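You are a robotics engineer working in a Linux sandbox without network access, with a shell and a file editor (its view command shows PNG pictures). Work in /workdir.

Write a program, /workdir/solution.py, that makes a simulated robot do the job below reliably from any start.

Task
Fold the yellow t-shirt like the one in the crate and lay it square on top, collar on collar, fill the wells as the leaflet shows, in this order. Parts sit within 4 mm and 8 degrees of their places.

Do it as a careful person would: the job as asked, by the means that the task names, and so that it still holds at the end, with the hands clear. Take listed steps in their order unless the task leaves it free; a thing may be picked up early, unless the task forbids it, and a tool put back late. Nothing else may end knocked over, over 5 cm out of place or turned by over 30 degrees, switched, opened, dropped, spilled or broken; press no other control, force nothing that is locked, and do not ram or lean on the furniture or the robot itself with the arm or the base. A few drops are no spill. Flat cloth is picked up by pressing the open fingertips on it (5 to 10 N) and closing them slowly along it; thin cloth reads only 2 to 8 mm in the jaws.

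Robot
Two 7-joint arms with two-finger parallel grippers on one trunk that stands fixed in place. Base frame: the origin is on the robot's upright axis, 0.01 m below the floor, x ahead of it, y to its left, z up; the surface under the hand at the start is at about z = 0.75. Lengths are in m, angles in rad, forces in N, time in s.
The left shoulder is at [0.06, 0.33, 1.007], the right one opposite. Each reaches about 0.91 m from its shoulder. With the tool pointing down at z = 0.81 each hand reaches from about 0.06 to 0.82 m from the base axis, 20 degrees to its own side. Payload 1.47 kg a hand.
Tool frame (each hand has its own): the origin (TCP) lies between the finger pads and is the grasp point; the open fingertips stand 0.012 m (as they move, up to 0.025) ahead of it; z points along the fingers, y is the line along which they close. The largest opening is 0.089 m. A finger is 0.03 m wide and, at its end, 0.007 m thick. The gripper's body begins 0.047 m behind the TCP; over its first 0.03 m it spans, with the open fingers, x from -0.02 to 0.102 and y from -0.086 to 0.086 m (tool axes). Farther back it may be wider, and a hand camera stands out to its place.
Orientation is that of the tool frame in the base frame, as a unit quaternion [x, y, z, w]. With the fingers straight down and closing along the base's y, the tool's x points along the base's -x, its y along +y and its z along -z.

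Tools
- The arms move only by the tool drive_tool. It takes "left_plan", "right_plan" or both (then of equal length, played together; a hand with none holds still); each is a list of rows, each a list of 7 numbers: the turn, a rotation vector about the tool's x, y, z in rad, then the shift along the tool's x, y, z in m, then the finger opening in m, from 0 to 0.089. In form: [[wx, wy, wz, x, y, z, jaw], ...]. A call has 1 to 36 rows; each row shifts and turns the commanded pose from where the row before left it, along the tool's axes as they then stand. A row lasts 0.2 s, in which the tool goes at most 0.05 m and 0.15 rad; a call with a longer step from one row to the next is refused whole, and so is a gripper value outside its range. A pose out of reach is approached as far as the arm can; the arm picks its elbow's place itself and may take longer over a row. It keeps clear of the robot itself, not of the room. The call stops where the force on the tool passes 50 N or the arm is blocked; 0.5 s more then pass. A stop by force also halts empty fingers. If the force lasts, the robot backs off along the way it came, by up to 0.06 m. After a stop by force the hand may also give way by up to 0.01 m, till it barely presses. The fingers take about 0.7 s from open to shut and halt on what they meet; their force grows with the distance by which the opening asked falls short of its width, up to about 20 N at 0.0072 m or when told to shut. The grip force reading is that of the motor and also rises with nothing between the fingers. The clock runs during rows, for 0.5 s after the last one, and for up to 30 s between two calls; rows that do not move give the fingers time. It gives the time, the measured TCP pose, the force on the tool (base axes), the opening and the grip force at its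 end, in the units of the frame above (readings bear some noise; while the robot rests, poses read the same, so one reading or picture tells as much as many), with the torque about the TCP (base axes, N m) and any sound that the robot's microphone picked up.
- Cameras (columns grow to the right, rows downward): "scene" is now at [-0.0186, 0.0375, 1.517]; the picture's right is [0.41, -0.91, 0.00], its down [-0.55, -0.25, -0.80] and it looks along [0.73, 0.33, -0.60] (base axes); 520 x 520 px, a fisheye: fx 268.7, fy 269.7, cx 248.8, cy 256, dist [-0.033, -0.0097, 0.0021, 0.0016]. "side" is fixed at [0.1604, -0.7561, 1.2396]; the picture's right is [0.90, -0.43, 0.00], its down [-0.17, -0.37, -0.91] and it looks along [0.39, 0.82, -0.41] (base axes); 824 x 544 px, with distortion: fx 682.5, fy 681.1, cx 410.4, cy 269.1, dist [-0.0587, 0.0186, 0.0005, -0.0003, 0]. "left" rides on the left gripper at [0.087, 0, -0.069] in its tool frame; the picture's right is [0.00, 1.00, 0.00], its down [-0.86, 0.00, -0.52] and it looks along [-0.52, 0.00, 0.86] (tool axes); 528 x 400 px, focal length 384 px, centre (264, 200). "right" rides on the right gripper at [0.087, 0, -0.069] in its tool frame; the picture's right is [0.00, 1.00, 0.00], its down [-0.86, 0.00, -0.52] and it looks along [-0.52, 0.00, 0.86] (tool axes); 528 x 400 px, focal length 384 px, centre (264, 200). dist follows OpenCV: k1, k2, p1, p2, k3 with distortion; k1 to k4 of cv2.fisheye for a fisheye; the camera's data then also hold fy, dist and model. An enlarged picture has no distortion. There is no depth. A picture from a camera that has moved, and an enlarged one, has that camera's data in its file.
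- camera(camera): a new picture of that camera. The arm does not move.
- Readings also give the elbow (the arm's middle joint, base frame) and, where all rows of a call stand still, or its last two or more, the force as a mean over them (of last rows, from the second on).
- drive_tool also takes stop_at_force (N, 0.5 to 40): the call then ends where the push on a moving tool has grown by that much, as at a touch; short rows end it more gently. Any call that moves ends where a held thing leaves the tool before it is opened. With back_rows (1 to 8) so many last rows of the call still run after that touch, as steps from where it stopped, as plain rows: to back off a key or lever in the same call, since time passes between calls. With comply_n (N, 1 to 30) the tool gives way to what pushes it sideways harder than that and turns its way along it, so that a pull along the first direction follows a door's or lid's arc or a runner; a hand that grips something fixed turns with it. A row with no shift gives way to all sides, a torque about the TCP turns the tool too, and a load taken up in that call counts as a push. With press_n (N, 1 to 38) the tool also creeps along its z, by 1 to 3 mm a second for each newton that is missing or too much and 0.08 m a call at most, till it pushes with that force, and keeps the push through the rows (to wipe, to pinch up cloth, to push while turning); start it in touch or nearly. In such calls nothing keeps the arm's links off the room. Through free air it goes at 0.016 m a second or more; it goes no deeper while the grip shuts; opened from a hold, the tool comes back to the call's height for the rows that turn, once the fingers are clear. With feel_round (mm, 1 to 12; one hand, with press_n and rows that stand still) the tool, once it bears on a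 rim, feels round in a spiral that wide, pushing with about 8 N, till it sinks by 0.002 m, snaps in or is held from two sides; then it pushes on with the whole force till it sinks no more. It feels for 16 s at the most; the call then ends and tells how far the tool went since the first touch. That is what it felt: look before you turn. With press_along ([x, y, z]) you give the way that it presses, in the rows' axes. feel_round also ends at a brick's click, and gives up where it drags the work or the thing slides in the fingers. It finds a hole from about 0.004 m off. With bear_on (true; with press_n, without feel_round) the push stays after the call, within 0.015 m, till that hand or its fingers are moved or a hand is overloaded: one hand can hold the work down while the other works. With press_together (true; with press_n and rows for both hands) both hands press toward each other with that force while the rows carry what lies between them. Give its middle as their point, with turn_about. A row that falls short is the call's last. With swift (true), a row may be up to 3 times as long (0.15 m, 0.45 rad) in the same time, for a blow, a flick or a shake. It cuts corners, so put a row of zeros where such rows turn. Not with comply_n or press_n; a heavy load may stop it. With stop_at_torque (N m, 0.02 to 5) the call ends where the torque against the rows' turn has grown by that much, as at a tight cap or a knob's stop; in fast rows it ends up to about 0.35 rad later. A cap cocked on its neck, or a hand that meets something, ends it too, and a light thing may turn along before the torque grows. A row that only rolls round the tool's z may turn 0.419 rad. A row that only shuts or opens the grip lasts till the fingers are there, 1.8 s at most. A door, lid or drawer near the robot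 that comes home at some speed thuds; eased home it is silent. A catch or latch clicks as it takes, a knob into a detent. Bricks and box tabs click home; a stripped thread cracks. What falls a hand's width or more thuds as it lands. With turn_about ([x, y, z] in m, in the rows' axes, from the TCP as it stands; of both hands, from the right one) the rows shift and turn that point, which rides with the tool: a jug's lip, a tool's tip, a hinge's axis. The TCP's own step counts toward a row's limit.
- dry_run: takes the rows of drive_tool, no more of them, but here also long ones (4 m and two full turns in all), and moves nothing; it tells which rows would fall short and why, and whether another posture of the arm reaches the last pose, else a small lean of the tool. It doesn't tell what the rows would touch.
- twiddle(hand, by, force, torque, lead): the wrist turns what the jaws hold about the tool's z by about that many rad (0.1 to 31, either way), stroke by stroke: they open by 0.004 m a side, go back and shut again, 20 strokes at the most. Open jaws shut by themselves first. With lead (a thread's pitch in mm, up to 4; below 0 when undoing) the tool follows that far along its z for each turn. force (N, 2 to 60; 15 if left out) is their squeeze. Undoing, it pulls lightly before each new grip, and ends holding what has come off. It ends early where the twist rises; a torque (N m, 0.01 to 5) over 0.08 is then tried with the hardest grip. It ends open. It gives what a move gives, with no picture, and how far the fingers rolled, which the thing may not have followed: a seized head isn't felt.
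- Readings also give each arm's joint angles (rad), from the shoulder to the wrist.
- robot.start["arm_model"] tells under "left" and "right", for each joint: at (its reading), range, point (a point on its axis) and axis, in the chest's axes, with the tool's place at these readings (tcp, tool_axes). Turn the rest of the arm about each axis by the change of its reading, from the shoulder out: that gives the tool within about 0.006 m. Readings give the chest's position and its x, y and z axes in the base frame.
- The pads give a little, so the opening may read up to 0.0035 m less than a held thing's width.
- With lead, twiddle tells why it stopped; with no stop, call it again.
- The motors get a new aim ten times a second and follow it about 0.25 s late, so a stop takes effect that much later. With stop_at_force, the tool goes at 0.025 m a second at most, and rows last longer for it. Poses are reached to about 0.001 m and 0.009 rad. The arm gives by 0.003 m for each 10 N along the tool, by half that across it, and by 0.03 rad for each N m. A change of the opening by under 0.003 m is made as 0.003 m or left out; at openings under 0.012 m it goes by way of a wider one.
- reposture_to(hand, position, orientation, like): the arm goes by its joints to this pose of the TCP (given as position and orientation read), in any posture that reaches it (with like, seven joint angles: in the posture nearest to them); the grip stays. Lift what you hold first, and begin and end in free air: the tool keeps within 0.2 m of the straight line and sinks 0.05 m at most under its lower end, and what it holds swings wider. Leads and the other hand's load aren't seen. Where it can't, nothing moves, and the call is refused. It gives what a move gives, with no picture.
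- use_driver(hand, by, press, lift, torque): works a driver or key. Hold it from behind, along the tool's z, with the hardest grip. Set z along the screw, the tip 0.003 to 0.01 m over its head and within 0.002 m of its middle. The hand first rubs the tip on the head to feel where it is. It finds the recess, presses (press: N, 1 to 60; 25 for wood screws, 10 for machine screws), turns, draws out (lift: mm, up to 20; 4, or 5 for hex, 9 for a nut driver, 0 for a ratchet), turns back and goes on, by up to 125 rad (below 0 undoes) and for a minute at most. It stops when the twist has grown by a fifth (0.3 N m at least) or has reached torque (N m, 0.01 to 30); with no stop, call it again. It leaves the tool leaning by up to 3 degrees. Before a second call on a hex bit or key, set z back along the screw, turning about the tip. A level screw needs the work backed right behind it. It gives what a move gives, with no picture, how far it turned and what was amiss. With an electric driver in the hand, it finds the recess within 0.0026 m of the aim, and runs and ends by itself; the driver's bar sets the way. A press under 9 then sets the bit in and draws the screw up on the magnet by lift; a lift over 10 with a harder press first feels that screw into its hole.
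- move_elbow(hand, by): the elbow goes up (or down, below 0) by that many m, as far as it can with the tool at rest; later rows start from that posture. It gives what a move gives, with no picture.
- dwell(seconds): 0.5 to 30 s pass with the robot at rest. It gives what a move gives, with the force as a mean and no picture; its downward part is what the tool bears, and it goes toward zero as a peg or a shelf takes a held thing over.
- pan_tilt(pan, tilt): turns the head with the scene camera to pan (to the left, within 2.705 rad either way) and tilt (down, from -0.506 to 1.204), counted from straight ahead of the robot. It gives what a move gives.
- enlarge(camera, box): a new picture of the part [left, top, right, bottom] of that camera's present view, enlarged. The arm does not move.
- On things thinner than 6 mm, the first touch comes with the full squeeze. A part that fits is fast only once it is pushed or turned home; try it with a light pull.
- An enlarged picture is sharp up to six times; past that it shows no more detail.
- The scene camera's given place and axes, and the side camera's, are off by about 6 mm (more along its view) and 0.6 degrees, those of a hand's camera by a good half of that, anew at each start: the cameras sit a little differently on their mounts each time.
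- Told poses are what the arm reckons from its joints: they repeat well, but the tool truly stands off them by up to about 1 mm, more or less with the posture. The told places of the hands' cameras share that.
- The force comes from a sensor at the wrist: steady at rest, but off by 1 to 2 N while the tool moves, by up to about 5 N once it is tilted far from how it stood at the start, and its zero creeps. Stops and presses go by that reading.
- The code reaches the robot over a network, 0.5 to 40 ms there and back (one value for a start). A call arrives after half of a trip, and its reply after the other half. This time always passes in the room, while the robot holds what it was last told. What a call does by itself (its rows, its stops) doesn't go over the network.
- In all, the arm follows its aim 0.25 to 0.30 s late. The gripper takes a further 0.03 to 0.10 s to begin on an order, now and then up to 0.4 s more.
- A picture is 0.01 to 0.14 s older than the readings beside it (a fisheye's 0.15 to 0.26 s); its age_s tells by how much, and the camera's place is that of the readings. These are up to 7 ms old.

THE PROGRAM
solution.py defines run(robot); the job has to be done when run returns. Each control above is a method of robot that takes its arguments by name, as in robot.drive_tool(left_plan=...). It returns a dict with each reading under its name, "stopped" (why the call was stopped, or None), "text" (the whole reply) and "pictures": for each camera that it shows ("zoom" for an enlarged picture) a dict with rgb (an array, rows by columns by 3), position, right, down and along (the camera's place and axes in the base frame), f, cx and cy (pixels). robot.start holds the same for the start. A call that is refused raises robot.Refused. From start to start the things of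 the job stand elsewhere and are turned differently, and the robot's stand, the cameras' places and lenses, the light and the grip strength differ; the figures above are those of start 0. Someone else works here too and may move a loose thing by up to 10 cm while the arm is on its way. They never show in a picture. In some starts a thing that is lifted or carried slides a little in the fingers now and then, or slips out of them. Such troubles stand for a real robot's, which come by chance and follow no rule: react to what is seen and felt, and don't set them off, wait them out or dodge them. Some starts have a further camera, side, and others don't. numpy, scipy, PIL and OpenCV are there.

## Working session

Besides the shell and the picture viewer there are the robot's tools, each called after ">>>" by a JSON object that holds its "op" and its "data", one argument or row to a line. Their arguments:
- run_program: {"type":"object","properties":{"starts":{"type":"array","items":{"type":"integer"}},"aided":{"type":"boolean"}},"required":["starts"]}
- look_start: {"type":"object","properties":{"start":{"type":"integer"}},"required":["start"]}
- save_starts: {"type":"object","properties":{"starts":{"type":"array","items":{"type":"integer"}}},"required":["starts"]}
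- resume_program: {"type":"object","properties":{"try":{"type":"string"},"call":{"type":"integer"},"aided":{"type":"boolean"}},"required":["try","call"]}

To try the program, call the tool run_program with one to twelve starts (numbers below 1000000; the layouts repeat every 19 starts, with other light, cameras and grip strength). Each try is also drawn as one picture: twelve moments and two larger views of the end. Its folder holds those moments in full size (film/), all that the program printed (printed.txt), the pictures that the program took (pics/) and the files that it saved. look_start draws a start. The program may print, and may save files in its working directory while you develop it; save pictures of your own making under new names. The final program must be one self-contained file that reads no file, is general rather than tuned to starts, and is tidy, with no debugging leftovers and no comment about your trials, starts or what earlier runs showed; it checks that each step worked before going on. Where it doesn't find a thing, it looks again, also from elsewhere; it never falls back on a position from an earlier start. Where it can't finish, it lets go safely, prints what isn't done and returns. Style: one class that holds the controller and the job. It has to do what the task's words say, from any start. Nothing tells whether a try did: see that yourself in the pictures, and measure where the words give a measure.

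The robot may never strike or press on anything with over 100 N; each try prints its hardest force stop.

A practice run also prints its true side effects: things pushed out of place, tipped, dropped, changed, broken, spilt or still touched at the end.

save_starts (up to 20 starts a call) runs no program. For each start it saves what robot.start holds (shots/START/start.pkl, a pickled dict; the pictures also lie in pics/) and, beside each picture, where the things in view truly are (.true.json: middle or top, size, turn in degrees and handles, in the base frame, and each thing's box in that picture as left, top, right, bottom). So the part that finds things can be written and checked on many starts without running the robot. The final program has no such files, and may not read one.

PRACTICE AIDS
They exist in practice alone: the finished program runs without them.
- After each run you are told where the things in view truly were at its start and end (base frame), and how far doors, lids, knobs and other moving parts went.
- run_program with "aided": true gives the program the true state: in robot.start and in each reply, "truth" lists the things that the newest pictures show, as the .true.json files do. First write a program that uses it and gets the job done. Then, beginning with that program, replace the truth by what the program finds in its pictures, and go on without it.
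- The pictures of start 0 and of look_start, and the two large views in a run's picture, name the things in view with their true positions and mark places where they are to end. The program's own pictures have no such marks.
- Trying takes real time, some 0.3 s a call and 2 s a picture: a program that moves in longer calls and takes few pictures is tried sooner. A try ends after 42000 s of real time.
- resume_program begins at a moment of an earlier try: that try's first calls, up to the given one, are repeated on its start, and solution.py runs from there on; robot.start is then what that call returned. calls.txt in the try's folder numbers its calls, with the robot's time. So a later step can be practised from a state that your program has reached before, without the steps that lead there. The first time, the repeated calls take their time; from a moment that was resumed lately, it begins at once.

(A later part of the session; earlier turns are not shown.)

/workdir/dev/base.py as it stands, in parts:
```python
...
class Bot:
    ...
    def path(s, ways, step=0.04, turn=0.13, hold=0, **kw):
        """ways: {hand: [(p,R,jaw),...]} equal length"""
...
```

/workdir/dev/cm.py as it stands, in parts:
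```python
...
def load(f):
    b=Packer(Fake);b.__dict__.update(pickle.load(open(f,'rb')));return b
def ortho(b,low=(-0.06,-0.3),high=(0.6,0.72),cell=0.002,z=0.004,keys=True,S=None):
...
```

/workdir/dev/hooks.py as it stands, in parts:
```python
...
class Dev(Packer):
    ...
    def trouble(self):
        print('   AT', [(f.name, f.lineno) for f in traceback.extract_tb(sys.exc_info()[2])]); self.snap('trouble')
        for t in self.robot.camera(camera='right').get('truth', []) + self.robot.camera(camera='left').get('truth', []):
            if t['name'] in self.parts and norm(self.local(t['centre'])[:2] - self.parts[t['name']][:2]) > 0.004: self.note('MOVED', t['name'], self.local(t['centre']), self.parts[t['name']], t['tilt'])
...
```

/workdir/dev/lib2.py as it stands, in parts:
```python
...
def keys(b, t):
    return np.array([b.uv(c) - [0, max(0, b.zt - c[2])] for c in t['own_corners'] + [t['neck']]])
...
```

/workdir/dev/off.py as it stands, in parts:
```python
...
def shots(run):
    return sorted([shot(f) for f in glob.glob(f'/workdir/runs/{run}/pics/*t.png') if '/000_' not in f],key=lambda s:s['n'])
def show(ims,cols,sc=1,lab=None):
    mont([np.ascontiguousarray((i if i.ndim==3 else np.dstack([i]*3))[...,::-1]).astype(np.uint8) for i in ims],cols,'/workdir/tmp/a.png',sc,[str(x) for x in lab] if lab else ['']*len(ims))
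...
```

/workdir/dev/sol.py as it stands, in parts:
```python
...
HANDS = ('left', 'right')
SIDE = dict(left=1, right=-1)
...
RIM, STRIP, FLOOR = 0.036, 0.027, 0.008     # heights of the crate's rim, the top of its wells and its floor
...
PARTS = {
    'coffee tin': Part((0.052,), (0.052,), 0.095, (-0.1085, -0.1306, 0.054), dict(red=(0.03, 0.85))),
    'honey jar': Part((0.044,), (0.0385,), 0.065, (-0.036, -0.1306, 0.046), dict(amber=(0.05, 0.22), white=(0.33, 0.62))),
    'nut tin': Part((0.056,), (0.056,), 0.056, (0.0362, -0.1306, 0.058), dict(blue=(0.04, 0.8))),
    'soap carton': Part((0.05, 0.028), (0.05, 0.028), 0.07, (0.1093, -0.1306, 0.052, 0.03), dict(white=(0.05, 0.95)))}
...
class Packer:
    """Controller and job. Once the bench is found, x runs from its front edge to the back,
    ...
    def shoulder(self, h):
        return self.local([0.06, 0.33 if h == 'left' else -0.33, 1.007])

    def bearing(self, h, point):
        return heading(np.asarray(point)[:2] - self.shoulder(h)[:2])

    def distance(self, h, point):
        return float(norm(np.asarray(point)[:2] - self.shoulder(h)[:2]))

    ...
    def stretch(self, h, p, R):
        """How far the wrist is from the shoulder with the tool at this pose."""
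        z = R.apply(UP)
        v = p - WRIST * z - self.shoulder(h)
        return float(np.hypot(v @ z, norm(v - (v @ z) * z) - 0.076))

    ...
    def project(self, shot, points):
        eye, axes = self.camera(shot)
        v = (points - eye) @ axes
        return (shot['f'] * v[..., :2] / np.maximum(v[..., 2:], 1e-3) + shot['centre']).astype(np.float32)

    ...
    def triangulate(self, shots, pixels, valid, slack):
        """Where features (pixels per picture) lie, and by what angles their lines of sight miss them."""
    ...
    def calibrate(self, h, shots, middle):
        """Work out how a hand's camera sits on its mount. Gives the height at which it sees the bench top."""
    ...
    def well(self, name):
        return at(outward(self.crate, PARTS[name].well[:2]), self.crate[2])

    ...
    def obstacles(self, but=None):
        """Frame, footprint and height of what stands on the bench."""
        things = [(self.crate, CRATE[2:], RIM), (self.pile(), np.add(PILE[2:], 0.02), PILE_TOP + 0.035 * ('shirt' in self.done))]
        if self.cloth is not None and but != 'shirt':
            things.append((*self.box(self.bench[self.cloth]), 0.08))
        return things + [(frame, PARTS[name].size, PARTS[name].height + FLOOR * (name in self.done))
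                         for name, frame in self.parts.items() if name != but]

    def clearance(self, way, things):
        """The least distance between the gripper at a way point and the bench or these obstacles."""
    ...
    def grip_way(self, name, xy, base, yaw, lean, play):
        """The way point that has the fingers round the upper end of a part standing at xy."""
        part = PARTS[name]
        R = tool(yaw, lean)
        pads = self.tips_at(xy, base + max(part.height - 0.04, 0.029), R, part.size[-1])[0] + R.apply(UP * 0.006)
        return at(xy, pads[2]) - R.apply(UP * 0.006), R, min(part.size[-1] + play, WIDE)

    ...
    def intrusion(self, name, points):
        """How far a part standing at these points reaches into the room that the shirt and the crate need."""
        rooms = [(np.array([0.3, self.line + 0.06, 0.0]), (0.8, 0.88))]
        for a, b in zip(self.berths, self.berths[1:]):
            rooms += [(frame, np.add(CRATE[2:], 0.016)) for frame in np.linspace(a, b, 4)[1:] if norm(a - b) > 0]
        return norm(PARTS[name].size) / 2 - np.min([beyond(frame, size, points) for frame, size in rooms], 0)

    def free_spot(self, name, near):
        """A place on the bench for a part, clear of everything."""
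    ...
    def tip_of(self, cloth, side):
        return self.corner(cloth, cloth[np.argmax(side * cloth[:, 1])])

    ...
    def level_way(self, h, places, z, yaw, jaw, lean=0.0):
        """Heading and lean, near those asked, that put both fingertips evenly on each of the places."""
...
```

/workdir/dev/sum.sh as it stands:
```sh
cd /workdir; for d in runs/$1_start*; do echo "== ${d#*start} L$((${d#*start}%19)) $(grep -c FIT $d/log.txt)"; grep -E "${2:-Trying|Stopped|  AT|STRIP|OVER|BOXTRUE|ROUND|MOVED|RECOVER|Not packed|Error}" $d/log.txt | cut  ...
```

```bash
cd /workdir && sed -i 's/| uniq; done/| awk '"'"'!s[$0]++'"'"'; done/' dev/sum.sh && cat > tmp/t.py <<'E'
import sys,glob;sys.path.insert(0,'/workdir/dev')
from cm import *
for s,h in ((5003,'right'),(61,'left'),(5052,'left'),(5061,'right')):
    d=f'/workdir/runs/043_start{s}'
    b=load(sorted(glob.glob(d+'/o*.pkl'))[-1]);b.crate=b.berths[0];b.cloth=None
    b.done=['shirt']+list(PARTS)[:3]
    for n in list(PARTS)[:3]: b.parts[n]=b.well(n)
    n='soap carton';w=b.well(n);th=b.obstacles(n)
    print(s,b.distance(h,w),b.bearing(h,w))
    for yaw in (0,-np.pi/2):
      print([(round(l,1),int(1000*b.stretch(h,*b.grip_way(n,w[:2],FLOOR,yaw,l,0.01)[:2])),int(1000*b.clearance(b.grip_way(n,w[:2],FLOOR,yaw,l,0.01),th))) for l in np.arange(0.3,1.3,0.1).tolist()])
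b=load(sorted(glob.glob('/workdir/runs/043_start5061/o*.pkl'))[-1]);n='nut tin';g=b.free_spot(n,b.parts[n][:2]);print(g,b.intrusion(n,g[:2]),b.line)
E
python tmp/t.py; cat dev/stands.py | head -20
```

```text
5003 0.8565890832534858 -0.44695549549626956
[(0.3, 716, 2), (0.4, 697, 2), (0.5, 680, 2), (0.6, 665, 2), (0.7, 652, 1), (0.8, 642, 1), (0.9, 634, 1), (1.0, 628, 1), (1.1, 625, 0), (1.2, 623, -10)]
[(0.3, 751, 2), (0.4, 743, 2), (0.5, 736, 2), (0.6, 730, 2), (0.7, 725, 1), (0.8, 721, 1), (0.9, 719, 1), (1.0, 718, 1), (1.1, 718, 0), (1.2, 720, -11)]
61 0.8363250671567979 -0.7386181230984605
[(0.3, 708, 2), (0.4, 693, 2), (0.5, 679, 2), (0.6, 666, 2), (0.7, 655, 1), (0.8, 646, 1), (0.9, 639, 1), (1.0, 634, 1), (1.1, 630, 0), (1.2, 628, -10)]
[(0.3, 713, 2), (0.4, 699, 2), (0.5, 687, 2), (0.6, 675, 2), (0.7, 666, 1), (0.8, 657, 1), (0.9, 651, 1), (1.0, 646, 1), (1.1, 644, 0), (1.2, 643, -11)]
5052 0.7530602720162491 -0.6899980921092077
[(0.3, 623, 2), (0.4, 607, 2), (0.5, 592, 2), (0.6, 579, 2), (0.7, 567, 1), (0.8, 558, 1), (0.9, 550, 1), (1.0, 544, 1), (1.1, 541, 0), (1.2, 539, -10)]
[(0.3, 634, 2), (0.4, 620, 2), (0.5, 609, 2), (0.6, 598, 2), (0.7, 589, 1), (0.8, 581, 1), (0.9, 576, 1), (1.0, 572, 1), (1.1, 569, 0), (1.2, 569, -11)]
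5061 0.8756206496045232 0.07036661869762478
[(0.3, 728, 2), (0.4, 707, 2), (0.5, 688, 2), (0.6, 671, 2), (0.7, 658, 1), (0.8, 647, 1), (0.9, 640, 1), (1.0, 637, 1), (1.1, 637, 0), (1.2, 641, -10)]
[(0.3, 808, 2), (0.4, 812, 2), (0.5, 816, 2), (0.6, 821, 2), (0.7, 826, 1), (0.8, 832, 1), (0.9, 838, 1), (1.0, 844, 1), (1.1, 850, 0), (1.2, 857, -11)]
[0.07 0.66 0.  ] -0.01075000000000045 0.12125000000000055
import sys;sys.path.insert(0,'/workdir/dev')
from off import *
from collections import Counter,defaultdict
D={}
for s in map(int,os.listdir('/workdir/shots')):
    T={}
    for f in glob.glob(f'/workdir/shots/{s}/pics/*.true.json'):
        for t in json.load(open(f))['things']: T[t['name']]=t
    D[s]=T
ref=defaultdict(dict)
for s,T in D.items():
    if 'gift crate' in T:
        c=T['gift crate'];a=wrap(np.radians(c['yaw'])+np.pi/2);F=at(outward(at(c['centre'][:2],a),[-0.28,0.1855]),a)
        ref[s%19].update({n:inward(F,t['centre'][:2]) for n,t in T.items()})
C=defaultdict(lambda:defaultdict(list))
for s,T in sorted(D.items()):
    k=[n for n in T if n in ref[s%19]]
    if len(k)<2: C[s%19]['?'].append(s);continue
    A=np.array([T[n]['centre'][:2] for n in k]);B=np.array([ref[s%19][n] for n in k])
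    a=np.angle((((A-A.mean(0))@[1,1j])*np.conj((B-B.mean(0))@[1,1j])).sum());o=A.mean(0)-outward(np.array([0,0,a]),B.mean(0))
```

```bash
cd /workdir && cat dev/ed.py; grep -n "berths" src/*.py | cut -c1-170; grep -B8 -A3 "AT" runs/043_start99/log.txt | cut -c1-250 | tail -n 14; grep -vE "touch|lead" runs/043_start5052/log.txt | cut -c1-200 | head -30; cat src/24_fit.py | sed -n 1,75p
```

```text
def sub(f,*pairs):
    s=open('/workdir/'+f).read()
    for a,b in pairs:
        assert a in s,(f,a)
        s=s.replace(a,b)
    open('/workdir/'+f,'w').write(s)
def put(f,a,b,new):
    s=open('/workdir/'+f).read();i=s.index(a);j=s.index(b,i+1) if b else len(s)
    open('/workdir/'+f,'w').write(s[:i]+new+s[j:])
src/10_motion.py:19:        self.berths = []
src/30_parts.py:195:        for a, b in zip(self.berths, self.berths[1:]):
src/30_parts.py:204:        cost += 100 * np.maximum(self.intrusion(name, spots), -0.01) if self.berths else 0.0
src/60_job.py:38:        The berths are the crate's frames in turn: as found, out of the shirt's way, on its way, and taking the shirt."""
src/60_job.py:54:        self.berths = [slid(0, 0), slid(0, aside), slid(0, y), slid(x, y)]
src/60_job.py:59:        self.observe((0.22, self.berths[0][1] + 0.6))
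src/60_job.py:65:        self.slide_crate(self.berths[1])
src/60_job.py:69:            if norm(self.crate[:2] - self.berths[1][:2]) > 0.025 or self.cloth is None:
src/60_job.py:71:                self.bring_crate(self.berths[1])
src/60_job.py:74:        self.bring_crate(self.berths[3])
src/60_job.py:82:        home = self.berths[0]
src/60_job.py:102:        self.bring_crate(self.berths[0])
src/60_job.py:103:        self.berths = []
[140] MOVED coffee tin [ 0.1003 -0.4837  0.0476] [ 0.156  -0.4744  0.    ] 0
--
[480] TRUE toss 13min [[300, 181, 11], [288, -140, 9], [203, -226, 196], [213, 288, 194], [254, 34, 148]] 0.35 top 0.2116
[485] lead [([-0.001, 0.0, 0.001], 0.0033, [-0.2, -0.6, -1.1, 3.1, -1.3, 0.4, 0.7]), ([-0.001, -0.002, -0.001], 0.003, [0.5, 0.7, 0.2, 1.7, -0.3, 0.5, 0.2])]
[501] TRUE obs 15min [[283, 192, 6], [284, -138, 9], [8, -229, 11], [26, 293, 8], [83, 32, 7]] 0.69 top 0.0356
[501] FIT [0.3231 0.0339 0.0219] 0.0115 0.0356
[511] touch right [0.0004 0.0003 0.0029] 1.1
[540] touch left [-0.0001 -0.0012  0.002 ] 0.6
[553] TRUE obs 18min [[397, 199, 9], [418, -129, 9], [134, -211, 9], [157, 299, 4], [47, 43, 2]] 0.85 top 0.0396
[553] FIT [ 0.4641  0.0403 -0.0064] 0.019 0.0376
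   AT [('work', 1606), ('work', 1562), ('persist', 1490), ('pack_shirt', 1533), ('unfold', 1302), ('spread', 1217), ('pinch', 1172), ('touch', 1152), ('travel', 332), ('glide', 349), ('move', 275)]
[560] TRUE trouble 18min [[397, 199, 9], [418, -129, 9], [134, -211, 9], [157, 299, 4], [47, 43, 2]] 0.85 top 0.0396
Stopped: stopped in row 3 (right hand): the force on the tool passed its limit at 60 N (the readings are from after the stop); the commanded pose is now the measured one
Not packed: shirt, coffee tin, honey jar, nut tin, soap carton
[0] {'stroke': 0.2, 'toss': [(0, 0), (0, -0.11), (-0.005, -0.21)], 'rounds': 3, 'tries': 1}
[73] PLAN -0.25 -0.2 -0.25 0.0599 -0.0801 4.4789
[84] TRUE obs 1min [[173, 459, -4], [213, 495, -8], [231, 429, -8], [276, 603, -2], [283, 488, -8]] 0.2 top 0.0714
[163] FALLEN soap carton [ 0.497 -0.27   0.03 ] 0.0895 [ 0.5231 -0.2649  0.0271] [0.1624 0.499  0.8512]
[183] FALLEN soap carton [ 0.14  -0.431  0.05 ] 0.0965 [ 0.1389 -0.4291  0.0258] [-0.0217 -0.0096  0.9997]
[200] FALLEN soap carton [ 0.469 -0.284  0.07 ] 0.0919 [ 0.518  -0.2669  0.0186] [ 0.328  -0.9419 -0.0723]
[219] FALLEN soap carton [ 0.462 -0.235  0.05 ] 0.0431 [ 0.4829 -0.2475  0.0909] [0.1435 0.24   0.9601]
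[257] FALLEN soap carton [ 0.476 -0.053  0.09 ] 0.0766 [ 0.524  -0.055   0.1418] [-0.5694 -0.6316  0.5262]
[279] FALLEN soap carton [ 0.448 -0.095  0.09 ] 0.048 [ 0.4691 -0.1168  0.0762] [-0.0378  0.5311  0.8464]
[301] FALLEN soap carton [ 0.497 -0.039  0.04 ] 0.0716 [ 0.5267 -0.0601  0.0874] [ 0.0425  0.9873 -0.1529]
[323] FALLEN soap carton [ 0.455 -0.102  0.04 ] 0.0457 [ 0.4823 -0.1445  0.0673] [-0.1878  0.2043  0.9607]
[349] FALLEN soap carton [0.028 0.29  0.02 ] 0.0229 [ 0.0263  0.2909 -0.0089] [-0.0307  0.9977 -0.06  ]
[368] FALLEN soap carton [0.049 0.045 0.04 ] 0.0166 [0.0169 0.018  0.0029] [-0.0069  0.9991 -0.0413]
[379] FALLEN soap carton [0.028 0.241 0.03 ] 0.0311 [ 0.0231  0.2641 -0.016 ] [-0.0114  0.9996  0.0269]
[392] FALLEN soap carton [0.049 0.325 0.05 ] 0.0222 [ 0.0265  0.2832 -0.0092] [0.0539 0.986  0.1579]
[425] FALLEN soap carton [0.168 0.283 0.04 ] 0.0051 [0.1538 0.3668 0.0346] [ 0.231  -0.2568  0.9385]
[442] FALLEN soap carton [0.028 0.43  0.02 ] 0.0072 [0.0196 0.4042 0.003 ] [-0.1505  0.9218 -0.3572]
[459] FALLEN soap carton [0.126 0.297 0.08 ] 0.0075 [0.0612 0.2887 0.1092] [0.2717 0.4053 0.8728]
Trying again: the soap carton is nowhere in sight
   AT [('persist', 1490), ('make_room', 1522), ('take_stock', 513), ('find_fallen', 529)]
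[459] TRUE trouble 7min [[173, 459, -4], [213, 495, -8], [231, 429, -8], [276, 603, -2], [283, 488, -8]] 0.2 top 0.0714
[551] FALLEN soap carton [0.021 0.262 0.02 ] 0.0219 [0.0052 0.2328 0.0172] [0.2528 0.1958 0.9475]
[557] REFUSED left it found no way there; nothing moved [-1.592, -1.354, 0.431, 2.796, 0.562, 1.466, -0.588] [ 1.4723  0.2949 -0.0029  2.5788 -0.3701  2.0227  2.8387]
[563] REFUSED left it found no way there; nothing moved [-0.22, -1.319, -0.396, 2.805, -0.499, 1.417, 0.52] [-3.0543  0.2984 -0.1261  2.576   0.3781  2.0366 -2.8717]
[567] FALLEN soap carton [0.014 0.171 0.03 ] 0.0489 [0.0133 0.1319 0.0545] [0.0584 0.0505 0.997 ]
[582] FALLEN soap carton [0.035 0.206 0.06 ] 0.0137 [ 0.0104  0.216  -0.0175] [0.3444 0.0199 0.9386]
[593] FALLEN soap carton [0.035 0.276 0.07 ] 0.0108 [0.009  0.2371 0.0348] [0.1957 0.1748 0.965 ]
[634] FALLEN soap carton [ 0.14  -0.431  0.05 ] 0.0881 [ 0.1392 -0.4294  0.0267] [-0.0064  0.0081  0.9999]
[650] FALLEN soap carton [ 0.483 -0.319  0.09 ] 0.1001 [ 0.5217 -0.2715  0.0305] [0.1625 0.2575 0.9525]
[665] FALLEN soap carton [ 0.497 -0.34   0.04 ] 0.0743 [ 0.5127 -0.2692  0.0339] [-0.0663  0.2085  0.9758]

    def edge_map(self, shots, XY, z):
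        """The edges that the pictures show at height z, as vectors at twice their angle."""
        total, count = 0.0, 0.0
        for shot in shots:
            image = cv2.GaussianBlur(shot['rgb'].astype(np.float32), (0, 0), 0.5)
            image = cv2.GaussianBlur(np.log(self.sample(shot, image, at(XY, z)) + 25), (0, 0), 0.7)
            edge = ((np.gradient(image, axis=0) + 1j * np.gradient(image, axis=1)) ** 2).mean(-1)
            seen = cv2.erode(self.sample(shot, self.unhidden(shot), at(XY, z)), disc(3)) > 0.99
            total = total + seen * edge / (abs(edge) + 0.06 * np.sqrt(abs(edge)) + 1e-9)
            count = count + seen
        return np.dstack([total.real, total.imag]).astype(np.float32) / np.maximum(count, 1, dtype=np.float32)[..., None]

    def matches(self, shots, levels, guess, span, turns=(0.0,), cell=0.001):
        """Frames near guess in which outlines, {height: outline}, lie on edges, best first, with scores up to 1."""
        extent = int(max(norm(points).max() for points, _ in levels.values()) / cell) + 2
        reach = (extent + 4) * cell + np.asarray(span)
        XY = grid(guess[:2] - reach, guess[:2] + reach, cell)
        levels = [(self.edge_map(shots, XY, z), *shape) for z, shape in levels.items()]

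        def everywhere(turn, edges, points, normals):
            kernel = np.zeros((2 * extent + 1, 2 * extent + 1, 2), np.float32)
            index = np.round(outward(np.array([extent, extent, turn]), points / cell)).astype(int)
            np.add.at(kernel, tuple(index.T), ray(2 * (normals + turn)) / len(points))
            return sum(cv2.filter2D(edges[..., k], -1, kernel[..., k], borderType=cv2.BORDER_CONSTANT) for k in (0, 1))

        def around(places, turn, edges, points, normals):
            index = (places[:, None] + outward(np.array([0, 0, turn]), points) - XY[0, 0]) / cell
            found = cv2.remap(edges, index[..., ::-1].astype(np.float32), None, cv2.INTER_CUBIC)
            return (found * ray(2 * (normals + turn))).sum(-1).mean(-1)

        table = np.array([np.mean([everywhere(guess[2] + turn, *level) for level in levels], 0) for turn in turns])
        table[:, (abs(XY - guess[:2]) > span).any(-1)] = -1
        while table.max() > -1:
            k, i, j = np.unravel_index(table.argmax(), table.shape)
            table[:, norm(XY - XY[i, j]) < 0.012] = -1
            places = XY[i, j] + grid([-1.5, -1.5], [1.6, 1.6], 0.15).reshape(-1, 2) * cell
            fine = guess[2] + turns[k] + (np.linspace(-1, 1, 15) * (turns[1] - turns[0]) if len(turns) > 1 else np.zeros(1))
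            scores = np.array([np.mean([around(places, turn, *level) for level in levels], 0) for turn in fine])
            k, i = np.unravel_index(scores.argmax(), scores.shape)
            yield np.array([*places[i], fine[k]]), scores.max()

    def tops(self, name, shots, near, span, base=0.0):
        """Frames in which the pictures show the top of a part standing at height base, best first, with their scores."""
        part = PARTS[name]
        turns = np.arange(0, np.pi, 0.1) if len(part.size) > 1 else (0.0,)
        return self.matches(shots, {base + part.height: outline((0, 0, *part.top))}, at(near[:2], 0.0), span, turns)

    def find_top(self, name, shots, near, base=0.0):
        frame, score = next(self.tops(name, shots, near, 0.02, base))
        self.note('top', name, score)
        return frame if score > 0.4 else None

    def layers(self, name, shots):
        """Each picture with what tells a part in it: brightness, what is not hidden, and the masks of its colours."""
        return [(shot, cv2.GaussianBlur(np.dstack([np.log(shot['rgb'] + np.float32(25)), self.unhidden(shot),
                                                   *map(colours(shot['rgb']).get, LEAVES | PARTS[name].bands)]), (0, 0), 0.7))
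                for shot in shots]

    def likeness(self, name, layers, middles, turns, blur):
        """How well a part in each of many poses fits the edges and the colours of the pictures."""
        part, axes, tally = PARTS[name], turns.as_matrix(), 0.0
        ring, normals, top, _ = (a[::2] for size in (part.size, part.top) for a in outline((0, 0, *size)))
        posts, half = ring if len(part.size) == 1 else np.sign(ring) * part.size / 2, part.height / 2
        for shot, image in layers:
            def seen(points):
                return self.sample(shot, image, middles[:, None] + points @ axes.swapaxes(1, 2))

            eye = (self.camera(shot)[0] - middles)[:, None] @ axes
            facing = np.maximum(((eye[..., :2] - ring) * ray(normals)).sum(-1) / norm(eye), 0)
            aside = (eye[..., 0] * posts[:, 1] - eye[..., 1] * posts[:, 0]) / norm(eye[..., :2] - posts)
            sides = at(posts[np.stack([aside.argmin(1), aside.argmax(1)] * 12, 1)], np.linspace(-0.9, 0.6, 24) * half)
            edge = np.concatenate([sides, at(ring, -half) + 0 * eye, at(top, half) + 0 * eye], 1)
            shown = np.concatenate([facing >= 0, (facing > 0) | (eye[..., 2] < -half), (facing > 0) | (eye[..., 2] > half)], 1)
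            across = np.cross(edge - eye, np.concatenate([[UP] * 24, *[at(ray(normals + np.pi / 2), 0.0)] * 2]))
```

```bash
cd /workdir && cat > tmp/t.py <<'E'
import sys,glob;sys.path.insert(0,'/workdir/dev')
from cm import *
d='/workdir/runs/043_start99'
b=load(sorted(glob.glob(d+'/o*.pkl'))[-1]);print(b.parts,b.crate,b.shoulder('right'))
c=b.bench[b.cloth]
for h in HANDS:
    g=b.tip_of(c,SIDE[h]);print(g,b.level_way(h,[g[0]],0,g[1],0.05))
ims=[cv2.imread(sorted(glob.glob(d+'/c*trouble.png'))[-1])[...,::-1],cv2.resize(ortho(b,(-0.06,-0.5),(0.6,0.5)),(780,520))]
S=shots('043_start5052');b=load(sorted(glob.glob('/workdir/runs/043_start5052/o*.pkl'))[0])
cr=[]
for s in S[:60]:
    p=b.project(s,np.array([[0.139,-0.429,0.035]]))[0]
    if 30<p[0]<500 and 30<p[1]<370:
        cr.append(cv2.resize(cv2.getRectSubPix(s['rgb'],(130,130),tuple(map(float,p))),(162,162)));print(s['n'],end=' ')
cr=(cr+[cr[0]*0]*16)[:16]
show([np.vstack([np.hstack(ims)[:,:1296],np.hstack(cr[:8]),np.hstack(cr[8:])])],1)
print(b.origin,b.mount,b.crate)
E
python tmp/t.py; cat src/22_cal.py; grep -o '"foot_top_z": \[[^]]*\]' shots/5052/pics/000_scene.true.json | head -3; python - <<'E'
import json
for t in json.load(open('/workdir/shots/5052/pics/000_scene.true.json'))['things']: print(t['name'],t.get('foot_top_z'))
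E
```

```text
{'honey jar': array([0.05, 0.68, 0.  ]), 'soap carton': array([0.17, 0.64, 0.  ]), 'nut tin': array([0.29, 0.6 , 0.  ]), 'coffee tin': array([0.09, 0.6 , 0.  ])} [ 0.29   -0.427   0.0251] [-0.6438 -0.258   0.2676]
(array([0.1523, 0.2983]), 0.29446392449943826) (np.float64(0.29446392449943815), np.float64(-1.1102230246251565e-16))
(array([ 0.1406, -0.2084]), -0.3247411996861602) (np.float64(-0.32474119968616033), np.float64(0.34999999999999976))
6 15 44 55 63 71 85 90 106 129 133 143 148 152 157 177 181 186 190 206 222 238 [0.3076 0.3564 0.7576] {'left': array([-0.002 , -0.0037,  0.0043,  0.0063,  0.0003,  0.001 ]), 'right': array([-0.0033, -0.0008,  0.0052,  0.0019,  0.001 , -0.0011])} [ 0.2834 -0.1856 -0.0017]

    def triangulate(self, shots, pixels, valid, slack):
        """Where features (pixels per picture) lie, and by what angles their lines of sight miss them."""
        eyes, lines = map(np.array, zip(*(self.sight(s, p) for s, p in zip(shots, pixels))))
        eyes = eyes + slack
        across = (np.eye(3) - lines[..., None] * lines[..., None, :]) * valid[..., None, None]
        points = np.linalg.solve(across.sum(0), np.einsum('snij,sj->ni', across, eyes)[..., None])[..., 0]
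        away = points - eyes[:, None]
        return points, np.einsum('snij,snj->sni', across, away / norm(away)[..., None])[valid]

    def calibrate(self, h, shots, middle):
        """Work out how a hand's camera sits on its mount. Gives the height at which it sees the bench top."""
        cell = 0.0012
        XY = grid(middle - 0.3, middle + 0.3, cell)
        maps, seen = [], []
        for shot in shots:
            grey = np.log(self.sample(shot, shot['rgb'], at(XY, 0.01)).sum(-1, dtype=np.float32) + 30)
            grey = cv2.GaussianBlur(grey, (0, 0), 1.0) - cv2.GaussianBlur(grey, (0, 0), 5)
            grey /= np.sqrt(cv2.GaussianBlur(grey ** 2, (0, 0), 8)) + 0.01
            maps.append(np.clip(128 + 50 * grey, 0, 255).astype(np.uint8))
            seen.append(cv2.erode((self.sample(shot, self.unhidden(shot), at(XY, 0.01)) > 0.99).astype(np.uint8), disc(16)))
        first = cv2.goodFeaturesToTrack(maps[0], 700, 0.02, 10, mask=seen[0], blockSize=11)
        tracks, valid = [], []
        for image, shown in zip(maps, seen):
            there, found, error = cv2.calcOpticalFlowPyrLK(maps[0], image, first, None, winSize=(23, 23), maxLevel=2)
            back = cv2.calcOpticalFlowPyrLK(image, maps[0], there, None, winSize=(23, 23), maxLevel=2)[0]
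            shown = cv2.remap(shown, there, None, cv2.INTER_NEAREST)
            valid.append(((found > 0) & (shown > 0) & (error < 22) & (norm(back - first) < 0.4))[:, 0])
            tracks.append(XY[0, 0] + cell * there[:, 0, ::-1])
        keep = np.sum(valid, 0) >= 3
        if keep.sum() < 25:
            raise RuntimeError('the %s camera shows too little detail' % h)
        valid = np.array(valid)[:, keep]
        pixels = [self.project(shot, at(track[keep], 0.01)) for shot, track in zip(shots, tracks)]
        scatter = np.array([0.003, 0.003, 0.007] + [0.006] * 3 + [0.0008] * 3 * len(shots))

        def scene(x):
            self.mount[h], slack = np.split(x * scatter, [6])
            return self.triangulate(shots, pixels, valid, slack.reshape(-1, 3))

        best = least_squares(lambda x: np.append(scene(x)[1] / 0.0007, x), 0 * scatter, loss='soft_l1', f_scale=1.5).x
        heights = scene(best)[0][:, 2]
        crowd = (abs(heights - heights[:, None]) < 0.002).sum(1)
        lowest = heights[crowd > 0.5 * crowd.max()].min()
        return np.median(heights[abs(heights - lowest - 0.001) < 0.004])
"foot_top_z": [0.748, 0.843]
"foot_top_z": [0.748, 0.813]
"foot_top_z": [0.748, 0.804]
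yellow t-shirt None
coffee tin [0.748, 0.843]
honey jar [0.748, 0.813]
nut tin [0.748, 0.804]
soap carton [0.748, 0.818]
folded yellow t-shirt [0.756, 0.777]
```

View /workdir/tmp/a.png

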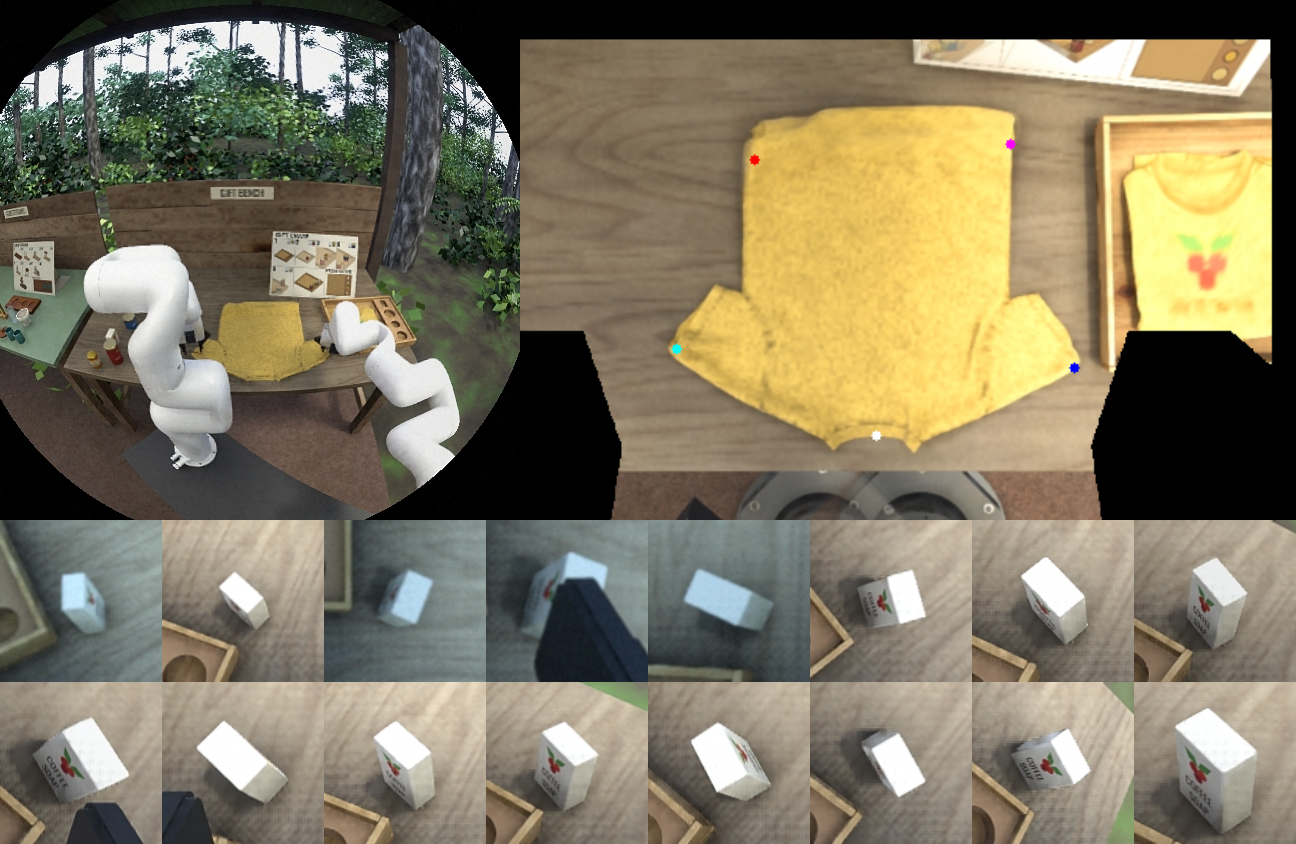

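```bash
cd /workdir && cat > tmp/t.py <<'E'
import sys,glob;sys.path.insert(0,'/workdir/dev')
from cm import *
for r in ['043_start5052','043_start61','043_start42','043_start80','043_start99','038_start1252','043_start5061','043_start5003']:
    S=shots(r);b=load(sorted(glob.glob(f'/workdir/runs/{r}/o*.pkl'))[0]);z=b.origin[2];b.origin[2]=0.745
    i=next(i for i in range(20) if [s['hand'] for s in S[i:i+12]]==['left']*6+['right']*6)
    print(r,round(z,4),b.keys[:,2].min().round(4))
    for h,V in (('left',S[i:i+6]),('right',S[i+6:i+12])):
        aim = np.array([0.16, np.clip(b.shoulder(h)[1], -0.27, 0.3)])
        t=b.triangulate;last=[]
        def tri(*a): 
            o=Packer.triangulate(b,*a);last[:]=[o[0],a[2]];return o
        b.triangulate=tri
        print('  ',h,round(0.745+b.calibrate(h,V,aim),4),b.mount[h],last[1].sum(1),np.histogram(last[0][:,2],np.arange(-0.02,0.06,0.005))[0])
E
python tmp/t.py
```

```text
043_start5052 0.7576 -0.0076
   left 0.7495 [-0.002  -0.0037  0.0044  0.0062  0.0004  0.0012] [244 148 110 208 112 118] [  0   0   0   0 155  60   2   2   7   4   6   0   0   0   1]
   right 0.7689 [-0.0034 -0.0011  0.005   0.0009  0.0018  0.002 ] [210 109  75 202  61 100] [ 0  0  0  9 25 12 10 31 57 57  2  3  0  0  1]
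043_start61 0.746 0.002
   left 0.7458 [-0.0034  0.0002 -0.004  -0.0005 -0.0001  0.0004] [365 210 165 318 156 203] [  0   0   0  35 290  11   4   2   3   4   6   3   1   2   1]
   right 0.7461 [-0.0007 -0.0012  0.0018 -0.0031 -0.0015 -0.0041] [303 141 100 274  82 169] [  0   0   0   2 114   9  10  39  70  46   1   1   1   0   0]
043_start42 0.7497 0.0013
   left 0.75 [ 0.0003  0.0006 -0.001  -0.0064 -0.0004  0.0006] [358 202 159 308 159 213] [  0   0   0   0 160 157  19   2   1   5   7   2   1   2   1]
   right 0.7488 [-0.0024  0.0018  0.0002 -0.0069  0.0043  0.0017] [210  76  37 205  43 138] [ 0  0  0  0 89 14  3 22 28 41 11  2  0  0  0]
043_start80 0.7385 0.0005
   left 0.7387 [-0.0008 -0.0002  0.0033  0.0019 -0.0025 -0.0012] [329 182 144 290 139 189] [  0   1 255  38  12   3   0   5   5   3   0   0   2   1   0]
   right 0.7383 [ 0.0007 -0.0013  0.0071  0.0042  0.0016  0.0011] [307 139 103 278  85 172] [  0   0 122   3  15  20  70  61   4   2   1   1   0   8   0]
043_start99 0.7394 0.0016
   left 0.7381 [-0.0034 -0.0011 -0.0056 -0.0021 -0.003  -0.0005] [364 204 171 329 166 217] [  0   1 300  30  10   2   1   2   8   2   1   1   3   0   1]
   right 0.741 [-0.0008 -0.0017  0.0009  0.0007  0.0033 -0.0025] [306 141  86 279  75 172] [  0   0  14 128   9  17  40  59  25   3   1   0   0   0   9]
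038_start1252 0.7457 0.0043
   left 0.7466 [-0.002  -0.0013 -0.004   0.0045 -0.006  -0.0052] [363 228 155 313 160 171] [  1   0   0  15 286   6   3  15  10  15   1   0   0   1   0]
   right 0.7444 [-0.0007  0.0015 -0.0059  0.0014  0.004   0.0114] [289 126  90 263  66 166] [  0   0   0 110  20   5  16  34  69  28   2   0   0   0   1]
043_start5061 0.7335 0.0005
   left 0.7333 [-0.0007  0.0001  0.0021  0.0014 -0.0001  0.0031] [323 167 133 268 136 184] [  6 272  13   4   4   1   1   2   0   0   3   4   3   1   4]
   right 0.7339 [ 0.0032 -0.0031 -0.0013 -0.0042  0.0046  0.0021] [210  81  60 181  66 144] [ 1 95 19  6 14 20 48  3  2  0  0  0  0  0  0]
043_start5003 0.7302 0.0008
   left 0.7303 [-0.0011  0.0023 -0.0101  0.0014 -0.0012  0.0028] [372 229 176 313 169 198] [118 226   6   5   5   2   2   1   1   2   3   0   0   1   0]
   right 0.7302 [-0.002  -0.0002 -0.0037 -0.0016  0.004  -0.0083] [350 219 133 282 119 166] [117 136   1   8  28  44   8   1   0   3   0   0   0   3   1]
```

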